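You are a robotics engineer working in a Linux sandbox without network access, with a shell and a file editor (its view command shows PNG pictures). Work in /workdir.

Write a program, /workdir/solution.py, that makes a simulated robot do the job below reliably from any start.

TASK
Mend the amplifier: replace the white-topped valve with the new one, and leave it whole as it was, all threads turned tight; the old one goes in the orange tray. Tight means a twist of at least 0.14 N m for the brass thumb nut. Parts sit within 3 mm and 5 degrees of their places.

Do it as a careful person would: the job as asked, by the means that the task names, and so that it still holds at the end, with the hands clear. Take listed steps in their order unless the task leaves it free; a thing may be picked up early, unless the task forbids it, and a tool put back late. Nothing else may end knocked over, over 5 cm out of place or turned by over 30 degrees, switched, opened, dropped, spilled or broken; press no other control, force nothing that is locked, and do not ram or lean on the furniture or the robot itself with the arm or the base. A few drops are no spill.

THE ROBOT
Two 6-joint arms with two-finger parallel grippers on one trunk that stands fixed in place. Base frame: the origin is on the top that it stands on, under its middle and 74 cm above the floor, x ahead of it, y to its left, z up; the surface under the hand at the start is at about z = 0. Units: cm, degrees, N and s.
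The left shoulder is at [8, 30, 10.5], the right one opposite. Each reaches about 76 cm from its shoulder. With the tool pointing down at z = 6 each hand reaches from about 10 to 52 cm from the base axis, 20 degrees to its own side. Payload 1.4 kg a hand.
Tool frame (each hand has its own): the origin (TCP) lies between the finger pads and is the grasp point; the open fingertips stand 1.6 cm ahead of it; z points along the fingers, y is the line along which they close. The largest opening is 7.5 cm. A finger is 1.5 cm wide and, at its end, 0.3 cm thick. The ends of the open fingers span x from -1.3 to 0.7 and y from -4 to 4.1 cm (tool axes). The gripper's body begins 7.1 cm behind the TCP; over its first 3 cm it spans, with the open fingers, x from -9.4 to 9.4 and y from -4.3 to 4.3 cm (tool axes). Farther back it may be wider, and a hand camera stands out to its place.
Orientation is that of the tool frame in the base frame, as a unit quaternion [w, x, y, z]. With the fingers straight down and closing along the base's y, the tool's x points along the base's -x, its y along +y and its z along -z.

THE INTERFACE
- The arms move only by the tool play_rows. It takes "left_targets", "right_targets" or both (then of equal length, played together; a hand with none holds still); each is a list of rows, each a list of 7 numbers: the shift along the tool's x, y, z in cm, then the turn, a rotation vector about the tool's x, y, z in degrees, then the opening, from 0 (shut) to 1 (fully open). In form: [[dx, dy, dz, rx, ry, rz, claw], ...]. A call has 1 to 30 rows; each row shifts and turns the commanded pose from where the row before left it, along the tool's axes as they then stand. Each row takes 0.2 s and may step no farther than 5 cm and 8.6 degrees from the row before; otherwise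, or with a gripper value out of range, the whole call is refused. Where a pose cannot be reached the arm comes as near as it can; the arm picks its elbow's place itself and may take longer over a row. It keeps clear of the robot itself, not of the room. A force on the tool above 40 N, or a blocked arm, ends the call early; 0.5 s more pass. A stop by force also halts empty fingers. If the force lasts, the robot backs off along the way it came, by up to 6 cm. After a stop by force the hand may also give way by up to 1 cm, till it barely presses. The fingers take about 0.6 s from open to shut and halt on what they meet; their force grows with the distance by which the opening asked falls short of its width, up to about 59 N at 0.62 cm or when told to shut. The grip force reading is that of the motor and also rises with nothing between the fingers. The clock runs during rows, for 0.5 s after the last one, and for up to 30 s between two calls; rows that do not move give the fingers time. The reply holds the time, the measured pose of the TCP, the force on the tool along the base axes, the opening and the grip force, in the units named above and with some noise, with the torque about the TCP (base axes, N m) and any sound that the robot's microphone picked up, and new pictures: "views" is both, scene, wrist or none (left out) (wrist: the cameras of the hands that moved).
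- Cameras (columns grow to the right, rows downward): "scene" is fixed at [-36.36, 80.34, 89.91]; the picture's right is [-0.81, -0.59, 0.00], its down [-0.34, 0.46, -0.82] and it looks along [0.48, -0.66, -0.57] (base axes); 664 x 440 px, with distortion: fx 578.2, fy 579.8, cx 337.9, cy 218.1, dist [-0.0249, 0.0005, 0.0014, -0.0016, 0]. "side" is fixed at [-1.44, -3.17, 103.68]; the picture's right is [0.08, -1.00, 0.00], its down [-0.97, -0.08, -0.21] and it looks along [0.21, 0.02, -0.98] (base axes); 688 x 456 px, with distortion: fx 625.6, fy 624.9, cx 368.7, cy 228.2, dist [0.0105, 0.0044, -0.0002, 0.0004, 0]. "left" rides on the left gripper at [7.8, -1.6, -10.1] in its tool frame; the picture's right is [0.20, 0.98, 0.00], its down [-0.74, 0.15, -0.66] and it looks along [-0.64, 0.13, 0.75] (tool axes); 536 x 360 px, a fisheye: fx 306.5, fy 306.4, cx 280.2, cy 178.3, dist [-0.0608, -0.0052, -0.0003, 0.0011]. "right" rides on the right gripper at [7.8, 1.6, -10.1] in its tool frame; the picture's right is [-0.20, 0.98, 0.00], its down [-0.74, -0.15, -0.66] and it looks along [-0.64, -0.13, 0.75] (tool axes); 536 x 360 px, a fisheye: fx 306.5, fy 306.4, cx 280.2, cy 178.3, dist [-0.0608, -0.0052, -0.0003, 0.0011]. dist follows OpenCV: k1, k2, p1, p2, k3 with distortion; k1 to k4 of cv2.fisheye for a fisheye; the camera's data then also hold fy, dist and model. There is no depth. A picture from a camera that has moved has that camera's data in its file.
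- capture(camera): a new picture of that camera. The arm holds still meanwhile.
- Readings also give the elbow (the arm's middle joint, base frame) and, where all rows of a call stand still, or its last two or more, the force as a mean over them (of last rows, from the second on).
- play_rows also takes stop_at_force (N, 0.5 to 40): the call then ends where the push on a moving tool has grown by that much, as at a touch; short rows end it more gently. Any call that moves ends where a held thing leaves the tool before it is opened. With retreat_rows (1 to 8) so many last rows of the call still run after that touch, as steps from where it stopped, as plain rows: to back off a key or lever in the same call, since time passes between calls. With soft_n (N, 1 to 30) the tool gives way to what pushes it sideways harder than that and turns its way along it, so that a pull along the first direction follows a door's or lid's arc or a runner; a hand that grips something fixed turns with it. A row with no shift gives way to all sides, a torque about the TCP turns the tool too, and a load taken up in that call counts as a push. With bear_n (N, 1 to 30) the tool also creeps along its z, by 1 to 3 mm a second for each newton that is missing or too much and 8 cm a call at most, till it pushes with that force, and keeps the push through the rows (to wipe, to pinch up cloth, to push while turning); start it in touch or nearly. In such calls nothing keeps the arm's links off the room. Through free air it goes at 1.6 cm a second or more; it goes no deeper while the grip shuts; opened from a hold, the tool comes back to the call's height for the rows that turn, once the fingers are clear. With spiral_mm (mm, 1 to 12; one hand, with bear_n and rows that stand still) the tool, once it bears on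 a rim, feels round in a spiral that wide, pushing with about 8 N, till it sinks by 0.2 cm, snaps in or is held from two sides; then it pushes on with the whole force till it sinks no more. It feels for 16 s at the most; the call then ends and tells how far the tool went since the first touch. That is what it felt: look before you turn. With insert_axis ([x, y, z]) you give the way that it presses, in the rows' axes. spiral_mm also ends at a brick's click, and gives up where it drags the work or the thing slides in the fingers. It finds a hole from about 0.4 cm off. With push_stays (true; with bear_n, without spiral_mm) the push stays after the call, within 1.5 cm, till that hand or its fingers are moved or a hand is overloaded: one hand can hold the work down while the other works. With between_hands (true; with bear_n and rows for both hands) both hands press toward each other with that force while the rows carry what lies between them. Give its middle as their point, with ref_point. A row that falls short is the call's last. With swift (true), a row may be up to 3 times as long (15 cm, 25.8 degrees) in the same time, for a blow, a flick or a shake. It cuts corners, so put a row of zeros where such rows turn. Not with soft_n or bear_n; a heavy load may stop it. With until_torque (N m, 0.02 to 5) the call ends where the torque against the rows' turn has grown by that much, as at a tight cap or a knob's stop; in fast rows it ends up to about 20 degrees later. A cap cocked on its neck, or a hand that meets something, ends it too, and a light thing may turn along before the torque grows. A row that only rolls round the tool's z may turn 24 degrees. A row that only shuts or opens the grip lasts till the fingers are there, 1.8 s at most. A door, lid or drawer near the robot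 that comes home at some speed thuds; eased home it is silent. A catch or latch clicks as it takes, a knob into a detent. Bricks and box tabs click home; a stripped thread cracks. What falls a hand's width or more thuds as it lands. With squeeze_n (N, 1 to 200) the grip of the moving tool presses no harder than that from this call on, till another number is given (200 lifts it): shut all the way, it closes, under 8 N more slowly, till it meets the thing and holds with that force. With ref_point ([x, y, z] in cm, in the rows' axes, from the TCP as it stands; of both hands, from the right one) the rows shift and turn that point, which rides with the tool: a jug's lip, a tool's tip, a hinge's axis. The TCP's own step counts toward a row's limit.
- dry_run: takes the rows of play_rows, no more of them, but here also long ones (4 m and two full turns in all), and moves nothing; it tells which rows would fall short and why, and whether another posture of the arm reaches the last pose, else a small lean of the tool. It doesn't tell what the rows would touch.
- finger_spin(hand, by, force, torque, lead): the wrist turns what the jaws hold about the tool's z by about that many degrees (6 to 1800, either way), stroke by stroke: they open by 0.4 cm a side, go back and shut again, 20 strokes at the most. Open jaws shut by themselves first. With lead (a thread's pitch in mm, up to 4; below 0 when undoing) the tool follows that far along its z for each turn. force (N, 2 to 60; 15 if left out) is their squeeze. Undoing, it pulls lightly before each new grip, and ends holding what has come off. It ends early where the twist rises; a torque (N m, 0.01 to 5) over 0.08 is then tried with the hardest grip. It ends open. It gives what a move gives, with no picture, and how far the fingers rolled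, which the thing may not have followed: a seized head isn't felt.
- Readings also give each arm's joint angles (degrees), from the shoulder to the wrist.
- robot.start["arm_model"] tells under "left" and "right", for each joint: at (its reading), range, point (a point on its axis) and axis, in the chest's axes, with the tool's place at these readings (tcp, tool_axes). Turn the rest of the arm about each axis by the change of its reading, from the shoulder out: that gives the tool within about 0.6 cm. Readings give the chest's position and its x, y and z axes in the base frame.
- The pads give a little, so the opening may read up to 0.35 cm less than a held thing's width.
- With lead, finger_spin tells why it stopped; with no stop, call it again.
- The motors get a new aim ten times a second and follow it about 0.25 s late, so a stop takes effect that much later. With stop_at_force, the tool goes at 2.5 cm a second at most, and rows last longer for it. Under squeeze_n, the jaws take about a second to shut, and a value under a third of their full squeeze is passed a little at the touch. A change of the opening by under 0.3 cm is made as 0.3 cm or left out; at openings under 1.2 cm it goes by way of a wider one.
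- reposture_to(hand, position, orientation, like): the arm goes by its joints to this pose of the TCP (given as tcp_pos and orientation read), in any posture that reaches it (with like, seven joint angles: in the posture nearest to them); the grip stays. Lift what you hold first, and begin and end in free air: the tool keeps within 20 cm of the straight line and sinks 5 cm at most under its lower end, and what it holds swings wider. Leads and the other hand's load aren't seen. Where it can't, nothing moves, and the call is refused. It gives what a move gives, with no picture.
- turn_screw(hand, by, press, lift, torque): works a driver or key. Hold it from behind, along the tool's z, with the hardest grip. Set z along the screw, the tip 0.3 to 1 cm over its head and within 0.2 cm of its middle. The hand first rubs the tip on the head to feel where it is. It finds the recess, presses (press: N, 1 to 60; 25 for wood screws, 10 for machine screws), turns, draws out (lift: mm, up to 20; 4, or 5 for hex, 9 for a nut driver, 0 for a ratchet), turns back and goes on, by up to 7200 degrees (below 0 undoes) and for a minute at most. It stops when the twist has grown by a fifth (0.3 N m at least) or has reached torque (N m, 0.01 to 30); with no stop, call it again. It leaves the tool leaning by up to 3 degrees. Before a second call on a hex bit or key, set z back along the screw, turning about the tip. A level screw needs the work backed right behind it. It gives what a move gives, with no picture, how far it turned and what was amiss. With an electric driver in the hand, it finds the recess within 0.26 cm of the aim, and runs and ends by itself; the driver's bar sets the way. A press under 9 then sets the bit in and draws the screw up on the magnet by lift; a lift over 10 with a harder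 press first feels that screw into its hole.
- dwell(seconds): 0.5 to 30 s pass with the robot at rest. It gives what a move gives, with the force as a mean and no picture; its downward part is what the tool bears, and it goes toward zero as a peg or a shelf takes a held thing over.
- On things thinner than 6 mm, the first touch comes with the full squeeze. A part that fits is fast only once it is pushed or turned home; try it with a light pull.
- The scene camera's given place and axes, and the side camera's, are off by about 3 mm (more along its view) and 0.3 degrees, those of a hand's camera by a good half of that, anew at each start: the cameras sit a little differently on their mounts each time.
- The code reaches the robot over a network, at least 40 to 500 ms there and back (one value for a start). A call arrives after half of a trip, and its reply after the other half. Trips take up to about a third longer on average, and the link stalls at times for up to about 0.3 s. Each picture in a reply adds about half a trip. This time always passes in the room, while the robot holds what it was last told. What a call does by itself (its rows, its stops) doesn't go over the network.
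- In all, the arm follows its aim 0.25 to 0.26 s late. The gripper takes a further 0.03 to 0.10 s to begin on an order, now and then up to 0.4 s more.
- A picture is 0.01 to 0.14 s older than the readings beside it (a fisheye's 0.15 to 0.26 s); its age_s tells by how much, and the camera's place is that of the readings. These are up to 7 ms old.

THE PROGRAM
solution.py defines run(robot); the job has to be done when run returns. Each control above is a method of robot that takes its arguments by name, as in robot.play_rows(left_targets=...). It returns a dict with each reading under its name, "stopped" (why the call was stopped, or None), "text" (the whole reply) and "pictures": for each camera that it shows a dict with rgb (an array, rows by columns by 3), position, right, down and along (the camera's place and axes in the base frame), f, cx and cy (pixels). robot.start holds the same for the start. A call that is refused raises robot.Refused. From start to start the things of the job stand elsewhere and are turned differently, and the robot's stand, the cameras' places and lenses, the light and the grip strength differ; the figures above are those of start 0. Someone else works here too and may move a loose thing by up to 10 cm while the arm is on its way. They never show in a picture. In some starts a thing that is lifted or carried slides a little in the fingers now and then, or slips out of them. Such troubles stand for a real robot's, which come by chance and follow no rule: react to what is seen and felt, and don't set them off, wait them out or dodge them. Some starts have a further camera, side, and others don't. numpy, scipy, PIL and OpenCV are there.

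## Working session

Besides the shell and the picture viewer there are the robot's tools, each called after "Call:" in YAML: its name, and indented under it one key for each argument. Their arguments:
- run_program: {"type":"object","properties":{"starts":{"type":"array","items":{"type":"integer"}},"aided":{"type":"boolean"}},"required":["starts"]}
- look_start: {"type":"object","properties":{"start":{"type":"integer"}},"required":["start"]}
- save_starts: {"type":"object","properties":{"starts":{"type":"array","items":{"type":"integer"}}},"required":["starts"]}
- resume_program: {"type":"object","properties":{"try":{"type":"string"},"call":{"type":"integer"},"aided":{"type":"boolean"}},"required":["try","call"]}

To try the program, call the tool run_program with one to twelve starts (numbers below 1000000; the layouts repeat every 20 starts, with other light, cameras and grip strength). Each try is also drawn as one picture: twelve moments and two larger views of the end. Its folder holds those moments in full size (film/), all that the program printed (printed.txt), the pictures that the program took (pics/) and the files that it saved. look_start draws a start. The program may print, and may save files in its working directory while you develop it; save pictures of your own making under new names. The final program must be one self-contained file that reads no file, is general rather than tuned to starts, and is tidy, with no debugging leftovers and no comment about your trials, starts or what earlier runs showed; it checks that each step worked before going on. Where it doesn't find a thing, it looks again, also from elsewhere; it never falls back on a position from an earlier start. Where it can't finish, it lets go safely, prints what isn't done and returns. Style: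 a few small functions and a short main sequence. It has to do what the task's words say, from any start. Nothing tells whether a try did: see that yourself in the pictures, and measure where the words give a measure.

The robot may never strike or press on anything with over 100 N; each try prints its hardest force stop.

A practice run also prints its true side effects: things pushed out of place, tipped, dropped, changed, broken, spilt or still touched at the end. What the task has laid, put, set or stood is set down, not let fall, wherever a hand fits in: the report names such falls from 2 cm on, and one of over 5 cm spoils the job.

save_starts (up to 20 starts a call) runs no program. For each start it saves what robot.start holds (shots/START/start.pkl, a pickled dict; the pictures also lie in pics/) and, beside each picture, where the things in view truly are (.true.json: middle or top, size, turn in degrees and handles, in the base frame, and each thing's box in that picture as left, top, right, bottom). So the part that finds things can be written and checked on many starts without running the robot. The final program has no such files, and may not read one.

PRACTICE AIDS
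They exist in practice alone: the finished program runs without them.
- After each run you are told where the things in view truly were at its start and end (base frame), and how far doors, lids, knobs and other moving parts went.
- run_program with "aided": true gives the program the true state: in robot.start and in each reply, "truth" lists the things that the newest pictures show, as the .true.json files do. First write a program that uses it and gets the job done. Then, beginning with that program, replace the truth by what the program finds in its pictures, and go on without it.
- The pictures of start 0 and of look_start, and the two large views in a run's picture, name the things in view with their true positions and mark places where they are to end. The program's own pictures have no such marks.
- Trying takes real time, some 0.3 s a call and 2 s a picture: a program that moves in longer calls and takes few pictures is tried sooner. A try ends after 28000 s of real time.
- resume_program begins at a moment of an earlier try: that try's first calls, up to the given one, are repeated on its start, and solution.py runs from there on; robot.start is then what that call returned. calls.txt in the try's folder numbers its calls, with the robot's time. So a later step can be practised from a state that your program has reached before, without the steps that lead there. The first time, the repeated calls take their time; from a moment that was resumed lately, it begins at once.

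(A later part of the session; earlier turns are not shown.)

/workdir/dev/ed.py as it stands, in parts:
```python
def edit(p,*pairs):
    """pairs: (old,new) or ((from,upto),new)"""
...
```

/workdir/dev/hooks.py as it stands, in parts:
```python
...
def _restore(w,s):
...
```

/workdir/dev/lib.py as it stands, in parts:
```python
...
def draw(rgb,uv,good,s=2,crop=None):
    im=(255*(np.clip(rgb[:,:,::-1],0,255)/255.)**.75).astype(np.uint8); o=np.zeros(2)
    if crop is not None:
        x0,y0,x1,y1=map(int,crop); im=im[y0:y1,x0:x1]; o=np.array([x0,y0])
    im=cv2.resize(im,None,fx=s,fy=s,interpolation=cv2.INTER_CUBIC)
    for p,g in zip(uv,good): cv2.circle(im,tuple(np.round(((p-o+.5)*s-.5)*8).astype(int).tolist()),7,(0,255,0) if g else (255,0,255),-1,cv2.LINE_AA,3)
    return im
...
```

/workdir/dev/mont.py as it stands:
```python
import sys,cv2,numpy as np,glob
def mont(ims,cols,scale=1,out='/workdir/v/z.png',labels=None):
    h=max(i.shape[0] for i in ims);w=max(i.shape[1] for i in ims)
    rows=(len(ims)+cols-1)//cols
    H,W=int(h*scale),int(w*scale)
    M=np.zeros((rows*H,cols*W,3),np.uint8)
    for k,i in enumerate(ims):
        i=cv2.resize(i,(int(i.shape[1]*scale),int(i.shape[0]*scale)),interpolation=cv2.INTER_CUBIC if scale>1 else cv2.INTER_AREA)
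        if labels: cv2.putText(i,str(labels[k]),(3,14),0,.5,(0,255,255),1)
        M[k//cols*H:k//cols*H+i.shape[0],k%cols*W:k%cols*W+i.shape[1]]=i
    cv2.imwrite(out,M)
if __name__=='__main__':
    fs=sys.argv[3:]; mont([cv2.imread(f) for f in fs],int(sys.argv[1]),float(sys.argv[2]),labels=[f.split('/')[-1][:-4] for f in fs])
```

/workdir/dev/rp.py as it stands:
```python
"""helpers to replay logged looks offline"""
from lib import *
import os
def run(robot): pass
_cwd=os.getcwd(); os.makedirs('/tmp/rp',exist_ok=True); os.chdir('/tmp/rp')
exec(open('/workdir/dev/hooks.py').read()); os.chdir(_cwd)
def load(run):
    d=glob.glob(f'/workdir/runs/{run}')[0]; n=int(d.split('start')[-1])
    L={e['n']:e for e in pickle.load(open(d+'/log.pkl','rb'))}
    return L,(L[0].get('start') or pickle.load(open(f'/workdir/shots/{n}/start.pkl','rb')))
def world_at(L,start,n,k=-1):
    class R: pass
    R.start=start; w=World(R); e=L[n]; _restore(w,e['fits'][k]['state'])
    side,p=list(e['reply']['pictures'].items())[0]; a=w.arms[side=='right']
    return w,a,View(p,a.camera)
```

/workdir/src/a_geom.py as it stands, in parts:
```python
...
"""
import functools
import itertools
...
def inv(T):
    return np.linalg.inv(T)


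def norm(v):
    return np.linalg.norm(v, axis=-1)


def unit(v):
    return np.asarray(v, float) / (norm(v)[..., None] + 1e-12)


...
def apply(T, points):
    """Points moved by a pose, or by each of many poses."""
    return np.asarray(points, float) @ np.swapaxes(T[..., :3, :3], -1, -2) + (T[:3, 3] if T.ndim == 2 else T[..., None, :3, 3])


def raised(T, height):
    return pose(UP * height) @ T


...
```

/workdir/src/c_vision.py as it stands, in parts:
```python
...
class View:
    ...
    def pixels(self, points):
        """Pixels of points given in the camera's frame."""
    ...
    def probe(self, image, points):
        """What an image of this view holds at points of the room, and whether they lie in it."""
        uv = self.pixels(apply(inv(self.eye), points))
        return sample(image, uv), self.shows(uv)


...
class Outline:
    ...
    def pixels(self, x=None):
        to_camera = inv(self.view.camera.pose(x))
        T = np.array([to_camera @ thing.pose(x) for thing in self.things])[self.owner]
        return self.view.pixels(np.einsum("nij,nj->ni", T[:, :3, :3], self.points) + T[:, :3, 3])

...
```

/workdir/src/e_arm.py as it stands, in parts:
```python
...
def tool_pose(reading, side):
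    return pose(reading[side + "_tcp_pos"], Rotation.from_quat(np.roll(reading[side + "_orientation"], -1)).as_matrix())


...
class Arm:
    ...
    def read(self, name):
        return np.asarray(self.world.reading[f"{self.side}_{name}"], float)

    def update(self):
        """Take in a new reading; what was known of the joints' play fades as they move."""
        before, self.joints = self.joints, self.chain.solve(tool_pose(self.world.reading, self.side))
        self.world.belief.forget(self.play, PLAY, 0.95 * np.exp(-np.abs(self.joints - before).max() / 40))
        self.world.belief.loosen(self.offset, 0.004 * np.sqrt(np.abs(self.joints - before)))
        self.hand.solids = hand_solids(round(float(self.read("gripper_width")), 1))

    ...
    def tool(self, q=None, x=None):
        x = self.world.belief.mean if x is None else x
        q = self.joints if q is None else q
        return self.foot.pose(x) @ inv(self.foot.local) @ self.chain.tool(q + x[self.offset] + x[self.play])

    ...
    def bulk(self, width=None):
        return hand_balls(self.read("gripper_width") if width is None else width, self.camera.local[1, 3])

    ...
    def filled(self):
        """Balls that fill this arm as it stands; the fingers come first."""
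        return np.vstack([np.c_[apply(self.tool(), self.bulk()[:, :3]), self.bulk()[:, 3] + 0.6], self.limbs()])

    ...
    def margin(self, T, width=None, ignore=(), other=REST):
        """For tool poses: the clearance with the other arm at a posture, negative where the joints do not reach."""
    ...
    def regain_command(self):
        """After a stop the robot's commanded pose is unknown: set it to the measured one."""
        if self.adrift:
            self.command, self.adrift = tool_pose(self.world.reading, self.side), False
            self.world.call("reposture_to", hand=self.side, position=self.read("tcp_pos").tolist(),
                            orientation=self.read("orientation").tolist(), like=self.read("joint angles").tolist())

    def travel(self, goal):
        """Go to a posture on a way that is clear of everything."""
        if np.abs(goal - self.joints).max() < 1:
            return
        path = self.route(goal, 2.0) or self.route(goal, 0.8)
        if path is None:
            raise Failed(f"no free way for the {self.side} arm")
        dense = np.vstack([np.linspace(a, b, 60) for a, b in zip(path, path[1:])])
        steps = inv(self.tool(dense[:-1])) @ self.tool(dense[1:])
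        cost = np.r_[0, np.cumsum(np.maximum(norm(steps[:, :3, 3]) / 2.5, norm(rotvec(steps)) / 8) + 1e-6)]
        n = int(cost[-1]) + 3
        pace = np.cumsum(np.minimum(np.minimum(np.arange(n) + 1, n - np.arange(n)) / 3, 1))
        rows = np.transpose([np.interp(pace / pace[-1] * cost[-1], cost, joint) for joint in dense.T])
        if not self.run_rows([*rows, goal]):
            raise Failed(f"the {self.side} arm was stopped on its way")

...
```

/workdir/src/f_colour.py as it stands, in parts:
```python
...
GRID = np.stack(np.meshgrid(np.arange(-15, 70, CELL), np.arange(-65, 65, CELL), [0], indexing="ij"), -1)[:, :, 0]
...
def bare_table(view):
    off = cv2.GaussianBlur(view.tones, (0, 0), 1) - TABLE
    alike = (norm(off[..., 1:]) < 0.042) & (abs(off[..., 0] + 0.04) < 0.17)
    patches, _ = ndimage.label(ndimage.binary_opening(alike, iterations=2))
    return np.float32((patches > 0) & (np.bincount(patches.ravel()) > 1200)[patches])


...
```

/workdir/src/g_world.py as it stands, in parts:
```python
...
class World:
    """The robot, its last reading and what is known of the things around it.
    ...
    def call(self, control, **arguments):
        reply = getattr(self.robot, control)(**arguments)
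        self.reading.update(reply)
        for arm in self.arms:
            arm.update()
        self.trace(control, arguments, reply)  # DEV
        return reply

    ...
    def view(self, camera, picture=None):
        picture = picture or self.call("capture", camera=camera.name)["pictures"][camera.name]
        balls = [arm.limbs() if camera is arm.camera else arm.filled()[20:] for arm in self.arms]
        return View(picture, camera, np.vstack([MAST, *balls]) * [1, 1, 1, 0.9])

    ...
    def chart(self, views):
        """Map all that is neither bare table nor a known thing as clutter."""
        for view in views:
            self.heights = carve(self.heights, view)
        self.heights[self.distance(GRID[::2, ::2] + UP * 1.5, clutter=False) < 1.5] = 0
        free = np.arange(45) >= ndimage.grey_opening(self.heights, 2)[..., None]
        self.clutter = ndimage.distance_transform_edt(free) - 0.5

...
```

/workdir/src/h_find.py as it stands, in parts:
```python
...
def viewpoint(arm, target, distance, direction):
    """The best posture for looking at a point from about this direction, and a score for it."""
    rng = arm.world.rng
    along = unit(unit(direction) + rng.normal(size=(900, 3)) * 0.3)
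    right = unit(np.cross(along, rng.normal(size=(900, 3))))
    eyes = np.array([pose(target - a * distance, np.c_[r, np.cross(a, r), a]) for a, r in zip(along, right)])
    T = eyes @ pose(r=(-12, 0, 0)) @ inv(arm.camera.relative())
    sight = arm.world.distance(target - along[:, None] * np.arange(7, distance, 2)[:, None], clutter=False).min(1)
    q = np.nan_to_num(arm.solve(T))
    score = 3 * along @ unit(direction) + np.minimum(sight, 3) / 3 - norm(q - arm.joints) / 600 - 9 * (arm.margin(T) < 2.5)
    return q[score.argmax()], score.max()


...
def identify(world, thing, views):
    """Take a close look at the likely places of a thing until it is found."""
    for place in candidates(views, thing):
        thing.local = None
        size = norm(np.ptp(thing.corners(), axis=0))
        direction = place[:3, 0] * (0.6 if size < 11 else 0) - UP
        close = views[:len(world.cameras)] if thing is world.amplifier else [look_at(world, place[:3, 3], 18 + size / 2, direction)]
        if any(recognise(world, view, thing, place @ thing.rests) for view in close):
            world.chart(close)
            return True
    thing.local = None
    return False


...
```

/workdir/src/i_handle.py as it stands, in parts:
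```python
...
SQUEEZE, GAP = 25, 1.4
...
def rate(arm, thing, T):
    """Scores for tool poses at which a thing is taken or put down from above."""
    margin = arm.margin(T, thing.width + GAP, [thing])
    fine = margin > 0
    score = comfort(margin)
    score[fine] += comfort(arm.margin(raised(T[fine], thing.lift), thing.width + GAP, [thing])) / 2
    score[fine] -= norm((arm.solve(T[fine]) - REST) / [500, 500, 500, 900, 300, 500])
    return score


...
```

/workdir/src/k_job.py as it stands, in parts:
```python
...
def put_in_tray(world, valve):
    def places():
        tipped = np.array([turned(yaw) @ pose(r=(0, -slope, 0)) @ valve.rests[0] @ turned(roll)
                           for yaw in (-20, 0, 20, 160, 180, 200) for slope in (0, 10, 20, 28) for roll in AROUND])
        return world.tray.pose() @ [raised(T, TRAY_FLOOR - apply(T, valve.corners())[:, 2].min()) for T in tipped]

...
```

```bash
cd /workdir; grep -v "look\|^stroke\|^roll" runs/016_start13/log.txt | cut -c1-200 | sed -n 7,62p
```

```text
candidates tray [(0.62, 43.0, 20.0, 90), (0.61, 43.0, 20.0, 270), (0.53, 40.5, 19.0, 180), (0.52, 41.0, 19.0, 0)]
recognise tray [0.91, 0.12, 0.1]
===== take_off 0 t 120.7 call 46
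direct thumb nut 3.75 left [-0.29 -0.52  1.72] tilt 15 [13.01  4.65  0.  ] lean 0
recognise thumb nut [0.75]
===== take_off 0 t 352.3 call 167
direct thumb nut 5.16 right [-0.21 -0.35  1.99] tilt 13 [ 29.35 -24.74   0.  ] lean 0
recognise thumb nut [0.79]
===== take_off 0 t 562.3 call 268
direct guard 3.83 right [0.45 0.   0.49] tilt 15 [ 16.01 -15.02   1.4 ] lean 0
direct guard 3.45 right [0.37 0.01 0.34] tilt 15 [ 16.01 -15.02   1.4 ] lean 0
recognise guard [0.97]
===== pick_out_old_valve 0 t 593.6 call 288
tops [np.float32(1.2870367), np.float32(1.6478264), np.float32(1.2947032)]
===== put_in_tray 0 t 605.0 call 293
direct valve -2.78 left [ 0.   -0.5   8.19] tilt 18 [44.92 15.32  1.18] lean 62
pull 0.8 [ 0.04 -0.03  0.04] [ 0.17  0.58 -0.11] [-5.5  6.8 -9.3]
   truth valve amplifier [([31.5, -3.6, 8.0], -79.0, 0)]
pull 1.2 [ 0.06 -0.03  0.08] [ 0.24  0.51 -0.2 ] [ -4.4   4.2 -10.7]
   truth valve amplifier [([31.5, -3.6, 8.0], -79.0, 0)]
pull 1.6 [ 0.09 -0.1   0.12] [ 0.46  0.92 -0.09] [ -5.    4.3 -12.1]
   truth valve amplifier [([31.5, -3.6, 8.0], -79.0, 0)]
pull 2.0 [ 0.11 -0.12  0.3 ] [ 0.66  1.5  -0.04] [ -8.   10.4 -16.8]
   truth valve amplifier [([31.5, -3.6, 8.0], -79.0, 0)]
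pull 2.4 [ 0.08 -0.2   0.37] [0.87 1.92 0.01] [ -4.3   5.8 -16.2]
   truth valve amplifier [([31.5, -3.6, 8.0], -79.0, 0)]
pull 2.8 [ 0.2  -0.11  0.39] [ 0.93  2.41 -0.33] [ -7.4   8.3 -17. ]
   truth valve amplifier [([31.5, -3.6, 8.0], -79.0, 0)]
pull 3.2 [ 0.11 -0.21  0.47] [ 1.06  2.74 -0.26] [ -4.    5.6 -16.6]
   truth valve amplifier [([31.5, -3.6, 8.0], -79.0, 0)]
  #318 play_rows 631.0 ['heard: pop']
pull 3.6 [ 0.19 -0.15  3.39] [-0.09  0.24 -0.16] [-5.1  6.5 -7.1]
   truth valve amplifier [([31.5, -3.6, 8.0], -79.0, 0)]
direct valve -2.34 left [ 0.01 -0.39  8.06] tilt 17 [44.92 15.32  1.18] lean 62
recognise valve [0.29]
MISHAP the valve did not stay where it was put [('put_in_tray', 1534), ('set_down', 1316)]
===== put_in_tray 1 t 655.2 call 335
candidates amplifier [(0.52, 32.0, -4.0, 280), (0.41, 53.0, -45.0, 180), (0.41, 49.0, -44.5, 180), (0.39, 27.0, -4.5, 310)]
recognise amplifier [0.59]
candidates tray [(0.49, 44.5, 19.5, 90), (0.48, 43.0, 19.0, 270), (0.46, 41.0, 18.5, 180), (0.46, 41.0, 18.5, 0)]
recognise tray [0.82, 0.12, 0.18]
candidates valve [(0.32, 44.0, 18.5, 100), (0.3, 55.5, 12.5, 100), (0.29, 54.5, 42.0, 90), (0.28, 57.0, 38.0, 330)]
recognise valve [0.2]
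recognise valve [0.0]
recognise valve [0.01]
recognise valve [0.08]
candidates valve [(0.36, 44.0, 19.5, 110), (0.3, 55.5, -3.0, 100), (0.3, 56.0, -5.5, 220), (0.29, 56.0, 12.5, 100)]
recognise valve [0.18]
recognise valve [0.0]
recognise valve [0.0]
recognise valve [0.23]
candidates valve [(0.36, 44.0, 19.5, 110), (0.31, 57.0, 38.0, 330), (0.31, 54.5, 42.0, 90), (0.31, 55.5, -8.0, 260)]
recognise valve [0.19]
recognise valve [0.12]
recognise valve [0.08]
recognise valve [0.0]
```

```bash
cd /workdir; ls runs/016_start13 runs/016_start13/film
```

```text
runs/016_start13:
calls.txt
film
film.png
log.pkl
log.txt
pics
printed.txt
solution.py

runs/016_start13/film:
00_0s.png
01_60s.png
02_200s.png
03_396s.png
04_606s.png
05_714s.png
06_927s.png
07_1060s.png
08_1098s.png
09_1234s.png
10_1316s.png
11_1398s.png
```

View /workdir/runs/016_start13/film.png

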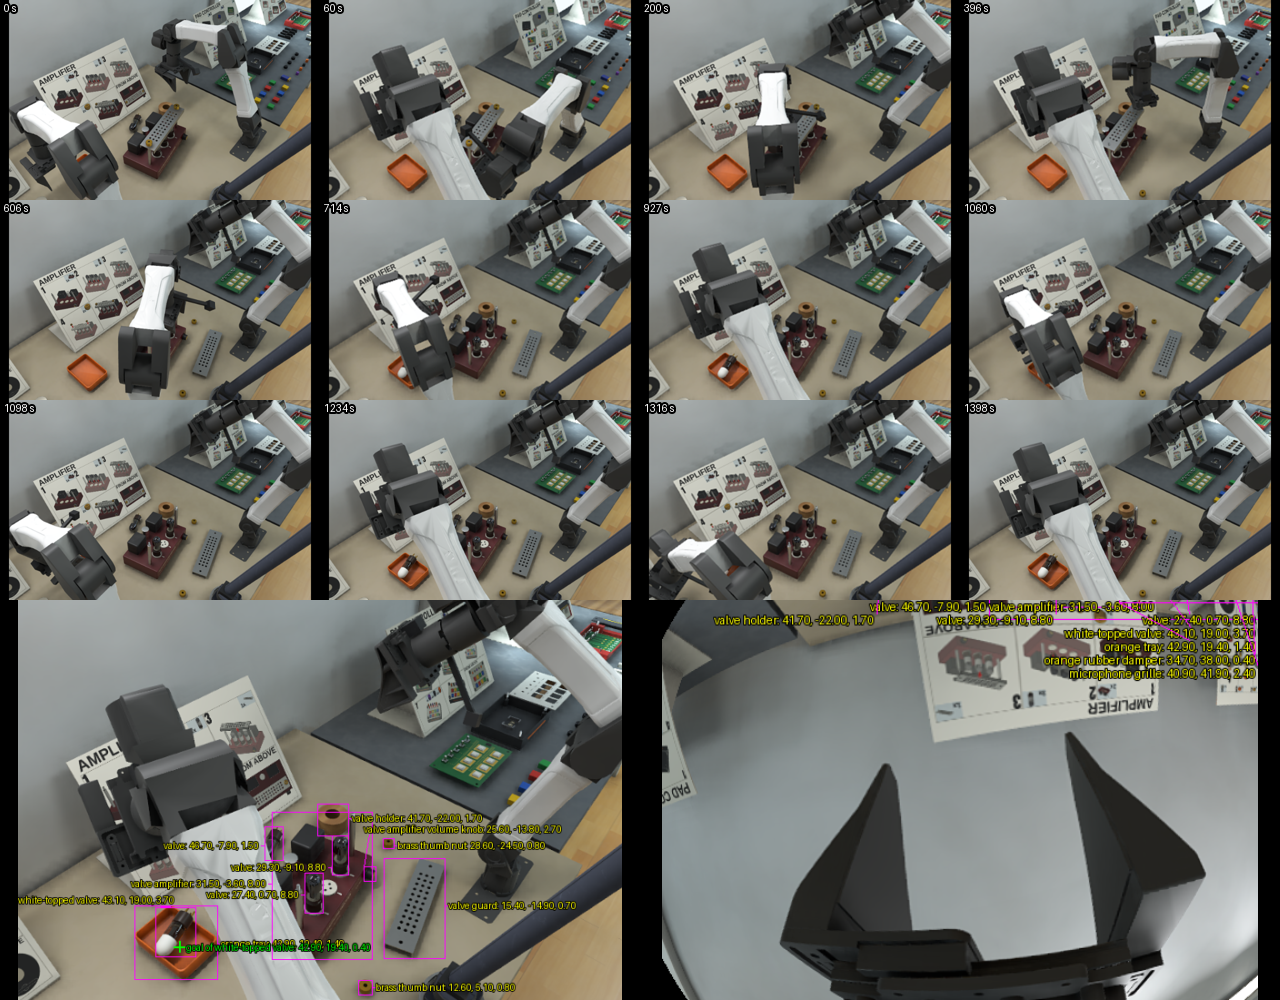

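```bash
cd /workdir; grep -n "look" runs/016_start13/log.txt | awk -F'#' '{split($2,a," "); if (a[1]>=319 && a[1]<=350) print}' | cut -c1-150; grep -n "play_rows\|MISHAP" runs/016_start13/log.txt | cut -c1-220
```

```text
172:  #321 look le ampli 0.74/280 valve 0.53/60 valve 0.00/5 valve 0.52/111
173:  #321 look le ampli 0.74/280 valve 0.57/60 valve 0.00/5 valve 0.57/112
175:  #324 look le ampli 0.70/173 valve 0.78/23 valve 0.00/0 valve 0.79/127
176:  #324 look le ampli 0.69/173 valve 0.74/23 valve 0.00/0 valve 0.71/133
177:  #325 look le ampli 0.68/176 valve 0.75/24 valve 0.00/0 tray 0.96/105
185:  #342 look sc ampli 0.61/305
186:  #343 look sc ampli 0.76/225 valve 0.78/37 valve 0.69/36
187:  #344 look si ampli 0.75/117 valve 0.36/11 valve 0.63/19
188:  #344 look si ampli 0.75/117 valve 0.63/19
189:  #346 look le ampli 0.44/36 valve 0.00/0 valve 0.00/0
192:  #348 look le tray 0.90/115
193:  #349 look sc ampli 0.66/218 valve 0.73/37 valve 0.72/36
194:  #350 look si ampli 0.71/127 valve 0.18/17 valve 0.63/19
195:  #350 look si ampli 0.71/127 valve 0.63/19
169:  #318 play_rows 631.0 ['heard: pop']
181:MISHAP the valve did not stay where it was put [('put_in_tray', 1534), ('set_down', 1316)]
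246:MISHAP the valve is nowhere to be seen [('check_places', 1592), ('locate', 1088)]
309:MISHAP the valve is nowhere to be seen [('check_places', 1592), ('locate', 1088)]
372:MISHAP the valve is nowhere to be seen [('check_places', 1592), ('locate', 1088)]
436:MISHAP the valve is nowhere to be seen [('check_places', 1592), ('locate', 1088)]
499:MISHAP the valve is nowhere to be seen [('check_places', 1592), ('locate', 1088)]
```

```bash
cd /workdir/dev; cat > moved.py <<'E'
"""moved.py run [min cm]: when things moved, by the logged truth"""
import sys,glob,pickle,numpy as np
d=glob.glob(f'/workdir/runs/{sys.argv[1]}')[0]; thr=float(sys.argv[2]) if len(sys.argv)>2 else .25
only=sys.argv[3:] 
L=pickle.load(open(d+'/log.pkl','rb')); last={}; t=0
for e in L:
    r=e.get('reply') or e.get('start') or {}; t=r.get('time',t)
    by={}
    for x in r.get('truth',[]):
        if 'centre' in x: by.setdefault(x['name'],[]).append(x)
    for name,xs in by.items():
        if only and not any(o in name for o in only): continue
        if not only and name in('valve','brass thumb nut','valve guard','white-topped valve') or 'knob' in name: continue
        for x in xs:
            old=last.setdefault(name,[]); c=np.array(x['centre'])
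            k=min(range(len(old)),key=lambda k:np.linalg.norm(old[k][0]-c),default=None)
            if k is None or np.linalg.norm(old[k][0]-c)>thr:
                if k is not None and e['n']: print('#%d t%.0f'%(e['n'],t),name,c,x.get('yaw'),x.get('tilt'),'| nearest',old[k][0],'seen at #%d'%old[k][1])
                old.append([c,e['n']])
            else: old[k][1]=e['n']
E
python3 moved.py '016_start13'; python3 - <<'E'
import json
for t in json.load(open('/workdir/shots/13/pics/000_side.true.json')) if __import__('os').path.exists('/workdir/shots/13/pics/000_side.true.json') else []: print({k:v for k,v in t.items() if k!='box'})
E
ls /workdir/shots/13 /workdir/shots/13/pics
```

```text
#327 t646 orange tray [42.8 19.7  1.4] -89.0 0 | nearest [42.7 20.   1.4] seen at #326
#332 t652 orange tray [42.9 19.4  1.4] -87.0 0 | nearest [42.8 19.7  1.4] seen at #331
#361 t711 microphone grille [41.9 36.8  2.4] -107.0 0 | nearest [42.7 37.   2.4] seen at #360
#626 t1322 microphone grille [42.  35.5  2.4] -136.0 0 | nearest [41.9 36.8  2.4] seen at #625
#650 t1389 microphone grille [41.  41.6  2.4] -131.0 0 | nearest [41.9 36.8  2.4] seen at #625
#650 t1389 blue microphone sleeve [42.7 45.5  3.3] -95.0 0 | nearest [42.7 45.   3.3] seen at #648
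#654 t1392 microphone grille [40.9 41.9  2.4] -133.0 0 | nearest [41.  41.6  2.4] seen at #653
/workdir/shots/13:
pics
start.pkl

/workdir/shots/13/pics:
000_left.json
000_left.png
000_left.true.json
000_right.json
000_right.png
000_right.true.json
000_scene.json
000_scene.png
000_scene.true.json
000_side.json
000_side.png
000_side.true.jsonTraceback (most recent call last):
  File "<stdin>", line 2, in <module>
AttributeError: 'str' object has no attribute 'items'
```

```bash
cd /workdir/dev; cat ../src/f_colour.py; cat > /tmp/a.py <<'E'
import sys; sys.path.insert(0,'/workdir/dev')
from rp import *
L,st=load('016_start13')
for n in range(355,364):
    e=L[n]; r=e['reply']; print(n,e['control'],r.get('left_tcp_pos'),r.get('left_joint angles'),len(e.get('fits',[])))
for n in (45,348,361):
    while 'fits' not in L[n]: n-=1
    h=L[n]['fits'][-1]['state']['heights']; G=GRID[::2,::2]
    i=int(36-G[0,0,0]); j=int(32-G[0,0,1]); print(n); print(h[i:i+12,j:j+18])
E
python3 /tmp/a.py
```

```text
# ---------------------------------------------------------------- colours on the table

CELL, TALLEST = 0.5, 28
GRID = np.stack(np.meshgrid(np.arange(-15, 70, CELL), np.arange(-65, 65, CELL), [0], indexing="ij"), -1)[:, :, 0]
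WORKSPACE = (abs(GRID[..., 0] - 26) < 32) & (abs(GRID[..., 1]) < 48)
TABLE = tones(COLOURS["table"])


def colour_cast(view):
    """How far the most common colour of the table's top is from the supposed one."""
    seen, inside = view.probe(view.tones, GRID)
    seen, cast = seen[inside & WORKSPACE & (GRID[..., 0] < 45)] - TABLE, np.zeros(3)
    for width in (0.12, 0.08, 0.05, 0.04, 0.03, 0.03):
        cast = np.average(seen, 0, np.exp(-0.5 * (norm((seen - cast) * [0.4, 1, 1]) / width) ** 2) + 1e-12)
    return cast.astype(np.float32)


def likeness(seen, colour):
    tone = tones(COLOURS[colour])
    off = norm((seen - tone) * [0.4 if colour in ("table", "metal") else 1, 1, 1])
    return np.exp(-0.5 * (off / (0.05 + 0.3 * norm(tone - TABLE))) ** 2)


def bare_table(view):
    off = cv2.GaussianBlur(view.tones, (0, 0), 1) - TABLE
    alike = (norm(off[..., 1:]) < 0.042) & (abs(off[..., 0] + 0.04) < 0.17)
    patches, _ = ndimage.label(ndimage.binary_opening(alike, iterations=2))
    return np.float32((patches > 0) & (np.bincount(patches.ravel()) > 1200)[patches])


def carve(heights, view):
    """Lower the heights, one for each square cm, to where the view sees the bare table past them."""
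    levels = np.arange(TALLEST)[:, None, None]
    bare, inside = view.probe(bare_table(view), GRID[::2, ::2] + levels[..., None] * UP)
    return np.where(inside & (bare > 0.9), np.minimum(levels, heights), heights).min(0)


def depth_image(view, things):
    uv = np.mgrid[2:view.size[1]:4, 2:view.size[0]:4][::-1].transpose(1, 2, 0)
    depth = first_hits(view, things, uv.reshape(-1, 2))[1].reshape(uv.shape[:2])
    return cv2.resize(np.float32(depth), view.size, interpolation=cv2.INTER_NEAREST)


def top_view(thing):
    """For each colour the points at which it shows from above, when the thing lies on the table."""
    rest, eye = thing.rests[0], UP * 500
    corners = apply(rest, thing.corners())
    low, high = corners.min(0) - 1.2, corners.max(0) + 1.2
    step = norm(high - low) / 45
    ground = np.array([(x, y, 0) for x in np.arange(low[0], high[0], step) for y in np.arange(low[1], high[1], step)])
    rays = unit(ground - eye)
    depths = np.array([solid.depth(apply(inv(rest), eye), rays @ rest[:3, :3]) for solid in thing.solids] + [norm(ground - eye)])
    colours = np.array([solid.colour for solid in thing.solids] + ["table"])[depths.argmin(0)]
    points = eye + rays * depths.min(0)[:, None]
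    return {colour: points[colours == colour] for colour in sorted(set(colours) - {"glass", "hole", "bore", "ivory"})}


def candidates(views, thing):
    """The places on the table (poses) where the views best show the colours of the thing."""
    images = [np.dstack([view.tones, view.depth, bare_table(view)]) for view in views]

    @functools.cache
    def layer(z):
        seen, inside = map(np.array, zip(*[view.probe(image, GRID + UP * z) for view, image in zip(views, images)]))
        clear = inside & (seen[..., 3] > [norm(GRID + UP * z - view.eye[:3, 3]) - 1 for view in views])
        return seen[..., :3], clear, (seen[..., 4] * inside).max(0)

    def evidence(colour, z):
        seen, clear, bare = layer(z)
        alike = clear * likeness(seen, colour)
        return np.maximum(bare, alike.max(0)) if colour == "table" else (1 - bare) * alike.sum(0) / (clear.sum(0) + 0.4)

    yaws, parts, edges = np.arange(0, 1 if thing.round else 360, 10), top_view(thing), (np.arange(-31, 31) + 0.5) * CELL
    score = np.float32([WORKSPACE] * len(yaws))
    for colour, points in parts.items():
        share, levels = np.zeros_like(score), np.round(points[:, 2] / 0.7) * 0.7
        for z in np.unique(levels):
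            image = np.float32(evidence(colour, z))
            for k, yaw in enumerate(yaws):
                kernel = np.histogram2d(*apply(turned(yaw), points[levels == z])[:, :2].T, edges)[0]
                share[k] += cv2.filter2D(image, -1, kernel / len(points), borderType=cv2.BORDER_CONSTANT)
        score *= (0.05 + np.abs(share)) ** (1 / len(parts))
    peaks = np.argwhere((score > 0.28) & (score == ndimage.maximum_filter(score, (11, 11, 11), mode="wrap")))
    peaks = peaks[np.argsort(-score[tuple(peaks.T)])[:4]]
    P("candidates", thing.name, [(round(float(score[k, i, j]), 2), *GRID[i, j, :2].tolist(), int(yaws[k])) for k, i, j in peaks])  # DEV
    return [pose(GRID[i, j]) @ turned(yaws[k]) for k, i, j in peaks]


def best_roll(view, valve, scene):
    """The turn about its axis at which the pins and the mark of a valve look most as in the view."""
    uv = view.pixels(apply(inv(view.camera.pose()) @ valve.pose(), box((-1.6, 1.6), (-1.6, 1.6), (0, 3.4))))
    uv = np.stack(np.meshgrid(*np.linspace(uv.min(0), uv.max(0), 70).T), -1).reshape(-1, 2).clip(0, view.size - 1)
    seen, local, scores = sample(view.tones, uv), valve.local, {}
    signs = {"brass": np.clip((seen[:, 2] - 0.45) * 4, -1, 1), "ivory": np.clip((seen[:, 0] - 1.36) * 12, -1, 1)}
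    for angle in range(0, 360, 5):
        valve.local = local @ turned(angle)
        colours = np.array([solid.colour if solid else "table" for solid in first_hits(view, scene, uv)[0]])
        scores[angle] = sum(sign[colours == colour].sum() for colour, sign in signs.items())
    valve.local = local
    P("roll", sorted(((round(float(v)), k) for k, v in scores.items() if v >= max(scores[(k + 5) % 360], scores[(k - 5) % 360])), reverse=True)[:4])  # DEV
    return turned(max(scores, key=scores.get))


355 capture None None 0
356 capture None None 0
357 capture None None 0
358 play_rows [30.79, 23.59, 35.39] [15.7, -18.4, 0.0, 73.6, 75.8, 92.0, 0.3] 0
359 play_rows [49.11, 32.28, 4.7] [2.5, 16.0, 0.0, 110.0, 19.5, 112.5, 33.0] 0
360 capture None None 0
361 play_rows [34.0, 24.88, 18.86] [-15.4, 0.2, 0.0, 100.8, 79.7, 57.8, 71.1] 0
362 capture None None 1
363 play_rows [40.82, 6.41, 19.18] [17.5, 23.4, 0.0, 71.4, 78.4, 60.4, 97.5] 0
43
[[ 0  0  0  0  2  3  3  3  0  0  0  0  0  5  4  0  0  0]
 [ 0  0  0  0  0  2  2  1  0  0  1  3  0  0  0  0  0  0]
 [ 0  0  0  0  0  0  0  0  0  0  1  2  2  1  0  0  0  0]
 [ 0  0  0  0  0  0  0  0  0  0  0  0  0  0  0  0  0  0]
 [ 0  0  0  0  0  0  0  0  0  0  0  0  0  0  0  0  0  0]
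 [ 0  0  0  0  0  0  0  0  0  0  0  0 12 13 13  0  0  0]
 [ 0  0  0  0  2  8  0  0  0  0  0 10 11 12 12  0  0  0]
 [ 0  0  0  0  7  7  1  0  0  0  1  9 10 10  9  0  0  0]
 [ 0  0  0  0  0  0  0  0  0  0  7  8  9  9  8  0  0  0]
 [ 0  0  0  0  0  0  0  0  0  0  0  2  8  8  7  0  0  0]
 [ 0  0  0  0  0  0  0  0  0  0  0  0  0  0  1  0  0  0]
 [ 0  0  0  0  0  0  0  0  0  0  0  0  0  0  0  0  0  0]]
348
[[ 0  0  0  0  0  3  3  3  0  0  0  0  0  5  4  0  0  0]
 [ 0  0  0  0  0  0  2  1  0  0  0  0  0  0  0  0  0  0]
 [ 0  0  0  0  0  0  0  0  0  0  0  0  2  1  0  0  0  0]
 [ 0  0  0  0  0  0  0  0  0  0  0  0  0  0  0  0  0  0]
 [ 0  0  0  0  0  0  0  0  0  0  0  0  0  0  0  0  0  0]
 [ 0  0  0  0  0  0  0  0  0  0  0  0 12 13 13  0  0  0]
 [ 0  0  0  0  0  2  0  0  0  0  0 10 11 12 12  0  0  0]
 [ 0  0  0  0  7  1  1  0  0  0  1  9 10 10  9  0  0  0]
 [ 0  0  0  0  0  0  0  0  0  0  7  8  9  9  8  0  0  0]
 [ 0  0  0  0  0  0  0  0  0  0  0  2  8  8  7  0  0  0]
 [ 0  0  0  0  0  0  0  0  0  0  0  0  0  0  1  0  0  0]
 [ 0  0  0  0  0  0  0  0  0  0  0  0  0  0  0  0  0  0]]
352
[[ 0  0  0  0  0  3  3  3  0  0  0  0  0  5  4  0  0  0]
 [ 0  0  0  0  0  0  2  1  0  0  0  0  0  0  0  0  0  0]
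 [ 0  0  0  0  0  0  0  0  0  0  0  0  2  1  0  0  0  0]
 [ 0  0  0  0  0  0  0  0  0  0  0  0  0  0  0  0  0  0]
 [ 0  0  0  0  0  0  0  0  0  0  0  0  0  0  0  0  0  0]
 [ 0  0  0  0  0  0  0  0  0  0  0  0 12 13 13  0  0  0]
 [ 0  0  0  0  0  2  0  0  0  0  0 10 11 12 12  0  0  0]
 [ 0  0  0  0  7  1  1  0  0  0  1  9 10 10  9  0  0  0]
 [ 0  0  0  0  0  0  0  0  0  0  7  8  9  9  8  0  0  0]
 [ 0  0  0  0  0  0  0  0  0  0  0  2  8  8  7  0  0  0]
 [ 0  0  0  0  0  0  0  0  0  0  0  0  0  0  1  0  0  0]
 [ 0  0  0  0  0  0  0  0  0  0  0  0  0  0  0  0  0  0]]
```

```bash
cd /workdir/dev; python3 - <<'E'
import re
s=open('rp.py').read()
s=s[:s.index('def world_at')]+'''def world_at(L,start,n,k=-1):
    class R: pass
    m=n
    while 'fits' not in L[m]: m-=1
    R.start=start; w=World(R); e=L[n]; _restore(w,L[m]['fits'][k]['state']); w.chart([])
    for i in range(m+1,n+1):
        w.reading.update(L[i]['reply'])
        for a in w.arms: a.update()
    if not e['reply'].get('pictures'): return w,None,None
    name,p=list(e['reply']['pictures'].items())[0]
    cam=[c for c in w.cameras+[a.camera for a in w.arms] if c.name==name][0]
    return w,cam.parent,w.view(cam,p)
'''
open('rp.py','w').write(s)
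E
cat lib.py; cat > /tmp/a.py <<'E'
import sys; sys.path.insert(0,'/workdir/dev')
from rp import *
L,st=load('016_start13'); ims=[];lab=[]
for n in range(20,46):
    if L[n]['reply'].get('pictures'):
        w,a,v=world_at(L,st,n)
        uv=v.pixels(apply(inv(v.eye),np.array([[42.7,37,2.4]])))[0].astype(int)
        if (uv>0).all() and (uv<v.size).all():
            b=bare_table(v); im=np.uint8(v.rgb); m=im.copy(); m[b>0]=m[b>0]*[.5,1,.5]
            for i in (im,m):
                i=np.pad(i,((50,50),(50,50),(0,0)))[uv[1]:uv[1]+100,uv[0]:uv[0]+100]; ims.append(draw(i,[],[],2,None)); lab.append('%d %s'%(n,v.camera.name))
mont(ims,4,labels=lab)
E
python3 /tmp/a.py
```

```text
import glob,pickle,sys,time
sys.path.insert(0,'/workdir/dev')
for f in sorted(glob.glob('/workdir/src/[a-y]*.py')): exec(compile(open(f).read(),f,'exec'))
from mont import mont
np.set_printoptions(precision=2, suppress=True, linewidth=200)
def rpose(r,h):
    w,x,y,z=r[h+'_orientation']; return pose(r[h+'_tcp_pos'],Rotation.from_quat([x,y,z,w]).as_matrix())
def cpose(p): return pose(p['position'],Rotation.from_matrix(np.array([p['right'],p['down'],p['along']]).T).as_matrix())
def amp_truth(tr):
    g=[t for t in tr if t['name']=='valve amplifier'][0]; yaw=g['yaw']
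    n=[np.array(t['centre']) for t in tr if t['name']=='brass thumb nut' and abs(t['centre'][2]-15.5)<.15]
    if len(n)==2:
        d=n[0]-n[1]; y=np.degrees(np.arctan2(d[1],d[0])); yaw=yaw+np.clip((y-yaw+90)%180-90,-.5,.5)
    return pose([*g['centre'][:2],0],[0,0,yaw])@pose((0,-3.2,0))
def draw(rgb,uv,good,s=2,crop=None):
    im=(255*(np.clip(rgb[:,:,::-1],0,255)/255.)**.75).astype(np.uint8); o=np.zeros(2)
    if crop is not None:
        x0,y0,x1,y1=map(int,crop); im=im[y0:y1,x0:x1]; o=np.array([x0,y0])
    im=cv2.resize(im,None,fx=s,fy=s,interpolation=cv2.INTER_CUBIC)
    for p,g in zip(uv,good): cv2.circle(im,tuple(np.round(((p-o+.5)*s-.5)*8).astype(int).tolist()),7,(0,255,0) if g else (255,0,255),-1,cv2.LINE_AA,3)
    return im
def overlay(view,s=2,crop=None):
    o,miss,trust=view.last
    return draw(view.rgb,o.pixels(),(abs(miss)<1)&(trust>.2),s,crop)
```

View /workdir/v/z.png

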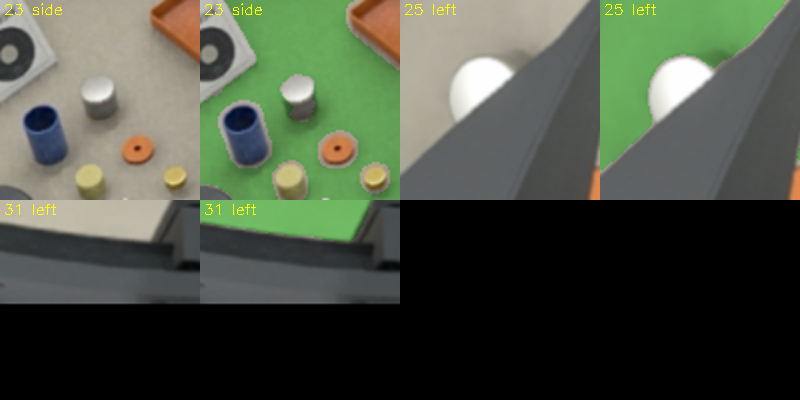

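```bash
cd /workdir/dev; cat > /tmp/e.py <<'E'
import sys; sys.path.insert(0,'/workdir/dev')
from ed import edit
edit('src/a_geom.py',("import functools","import contextlib\nimport functools"))
edit('src/f_colour.py',("view.probe(bare_table(view), GRID[::2, ::2] + levels","view.probe(ndimage.minimum_filter(bare_table(view), 5), GRID[::2, ::2] + levels"))
edit('src/e_arm.py',(("        if self.adrift:\n","    def travel"),'''        if self.adrift:
            self.command = tool_pose(self.world.reading, self.side)
            with contextlib.suppress(self.world.robot.Refused):
                self.world.call("reposture_to", hand=self.side, position=self.read("tcp_pos").tolist(),
                                orientation=self.read("orientation").tolist(), like=self.read("joint angles").tolist())
                self.adrift = False

'''))
edit('src/h_find.py',("    score = 3 * along @ unit(direction) + np.minimum(sight, 3) / 3 - norm(q - arm.joints) / 600 - 9 * (arm.margin(T) < 2.5)\n",
"""    cramped = (arm.margin(T) < 2.5) | (apply(T, arm.bulk()[:, :3])[..., 2].min(1) < 8.5)
    score = 3 * along @ unit(direction) + np.minimum(sight, 3) / 3 - norm(q - arm.joints) / 600 - 9 * cramped
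"""),("18 + size / 2","20 + size / 2"))
edit('src/i_handle.py',("    margin = arm.margin(T, thing.width + GAP, [thing])\n","    margin = arm.margin(raised(T, 0.6 * (thing is arm.held)), thing.width + GAP, [thing])\n"))
edit('src/k_job.py',("for yaw in (-20, 0, 20, 160, 180, 200)","for yaw in (-110, -90, -70, 70, 90, 110)"))
E
python3 /tmp/e.py; cat ed.py; cat ../src/d_kin.py; cat > /tmp/a.py <<'E'
import sys; sys.path.insert(0,'/workdir/dev')
from rp import *
L,st=load('016_start2')
for n in (465,466,467):
    w,_,_=world_at(L,st,n); l,r=w.arms; print(n,l.joints,r.joints,l.tool()[:3,3])
    A,B=l.filled(),r.filled(); d=norm(A[:,None,:3]-B[:,:3])-A[:,3,None]-B[:,3]; i,j=np.unravel_index(d.argmin(),d.shape); print(d.min(),i,j,len(l.bulk()),A[i],B[j])
E
python3 /tmp/a.py
```

```text
def edit(p,*pairs):
    """pairs: (old,new) or ((from,upto),new)"""
    p='/workdir/'+p; s=open(p).read()
    for a,b in pairs:
        if isinstance(a,tuple):
            i=s.index(a[0]); j=s.index(a[1],i) if a[1] else len(s); s=s[:i]+b+s[j:]
        else:
            assert s.count(a)==1,(p,a,s.count(a)); s=s.replace(a,b)
    open(p,'w').write(s)
# ---------------------------------------------------------------- the arms

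JOINTS = [0, 1, 3, 4, 5, 6]


class Chain:
    """Kinematics of an arm; all methods take many postures or poses at once."""

    def __init__(self, start, side):
        model = start["arm_model"][side]
        chest = pose(start["chest position"], np.transpose(start["chest axes"]))
        self.at = np.array(model["at"])[JOINTS]
        self.low, self.high = np.array(model["range"])[JOINTS].T
        self.points = apply(chest, np.array(model["point"])[JOINTS])
        self.axes = unit(np.array(model["axis"])[JOINTS] @ chest[:3, :3].T)
        self.home = chest @ pose(model["tcp"], Rotation.from_matrix(np.transpose(model["tool_axes"])).as_matrix())
        self.twists = np.zeros((6, 4, 4))
        self.twists[:, :3, :3] = np.cross(np.eye(3), self.axes[:, None])
        self.twists[:, :3, 3] = np.cross(self.points, self.axes)
        self.wrist = self.points[5] + self.axes[5] * ((self.points[4] - self.points[5]) @ self.axes[5])

    def turn(self, joint, angle):
        a, twist = np.radians(angle)[..., None, None], self.twists[joint]
        return np.eye(4) + np.sin(a) * twist + (1 - np.cos(a)) * (twist @ twist)

    def links(self, q):
        """The displacement of each link from the posture of the model."""
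        turns = self.turn(slice(None), q - self.at)
        return list(itertools.accumulate(np.moveaxis(turns, -3, 0), np.matmul))

    def tool(self, q):
        return self.links(q)[5] @ self.home

    def solve(self, T):
        """Joint angles for tool poses, whatever the joints' ranges; nan where the arm is too short."""
        p, (swing, pitch, _, _, yaw, roll) = self.points, self.axes
        G = T @ inv(self.home)
        d0 = angle_about(swing, self.wrist - p[0], (G @ [*self.wrist, 1])[..., :3] - p[0])
        G = self.turn(0, -d0) @ G
        pointing, rest = G[..., :3, :3] @ roll, angle_about(yaw, pitch, roll)
        d4 = np.sign(rest) * np.degrees(np.arccos(np.clip(pointing @ pitch, -1, 1))) - rest
        total = angle_about(pitch, self.turn(4, d4)[..., :3, :3] @ roll, pointing)
        hand = self.turn(3, total) @ self.turn(4, d4)
        d5 = angle_about(roll, yaw, (inv(hand) @ G)[..., :3, :3] @ yaw)
        reach = (G @ inv(hand @ self.turn(5, d5)) @ [*p[3], 1])[..., :3] - p[1]
        upper, fore = p[2] - p[1], p[3] - p[2]
        cosine = (norm(reach) ** 2 - upper @ upper - fore @ fore) / (2 * norm(upper) * norm(fore))
        d2 = np.degrees(np.arccos(np.where(np.abs(cosine) < 1, cosine, np.nan))) - angle_about(pitch, upper, fore)
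        d1 = angle_about(pitch, upper + self.turn(2, d2)[..., :3, :3] @ fore, reach)
        return self.at + np.stack([d0, d1, d2, total - d1 - d2, d4, d5], -1)

    def room(self, q):
        """Degrees left to the nearest end of a joint."""
        return np.nan_to_num(np.minimum(q - self.low, self.high - q).min(-1), nan=-99)

    def balls(self, q):
        """Balls that fill the arm from its foot to its wrist; the first seven are the foot and the upper arm."""
        p, links = self.points, self.links(q)
        across = unit(np.cross(p[3] - p[2], self.axes[1]))
        spots = [(0, p[0] - UP * 2, 5.5)] + [(1, p[1] + (p[2] - p[1]) * t, 5 - t * (t < 1)) for t in np.linspace(0, 1, 6)]
        spots += [(2, p[2] + (p[3] - p[2]) * t + across * 6 * (1 - t), 4) for t in np.linspace(0, 1, 6)]
        spots += [(3, self.wrist + unit(p[4] - self.wrist) * 6, 4)]
        centres = np.stack([(links[k] @ [*point, 1])[..., :3] for k, point, _ in spots], -2)
        return centres, np.array([radius for _, _, radius in spots])


465 [ 54.81  44.14  41.87  73.32  71.67 104.87] [ 14.7  -19.55  74.2   74.93  89.52  -0.07] [ 28.6  -19.08  16.97]
3.2351440685165698 44 9 45 [ 23.8  -19.82  30.64   2.9 ] [ 27.78 -19.44  36.67   1.1 ]
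466 [ 62.48  57.13  25.4   67.48  70.77 109.44] [ 14.72 -19.64  74.3   74.81  89.55  -0.06] [ 24.86 -27.66  15.63]
0.2780812287784229 58 1 45 [ 32.14 -20.18  30.57   4.  ] [ 29.79 -19.13  34.95   0.8 ]
467 [ 62.48  57.28  24.99  67.73  70.77 109.44] [ 14.72 -19.62  74.26  74.84  89.55  -0.06] [ 24.86 -27.66  15.68]
0.2519279329162456 58 1 45 [ 32.14 -20.18  30.61   4.  ] [ 29.79 -19.13  34.96   0.8 ]
```

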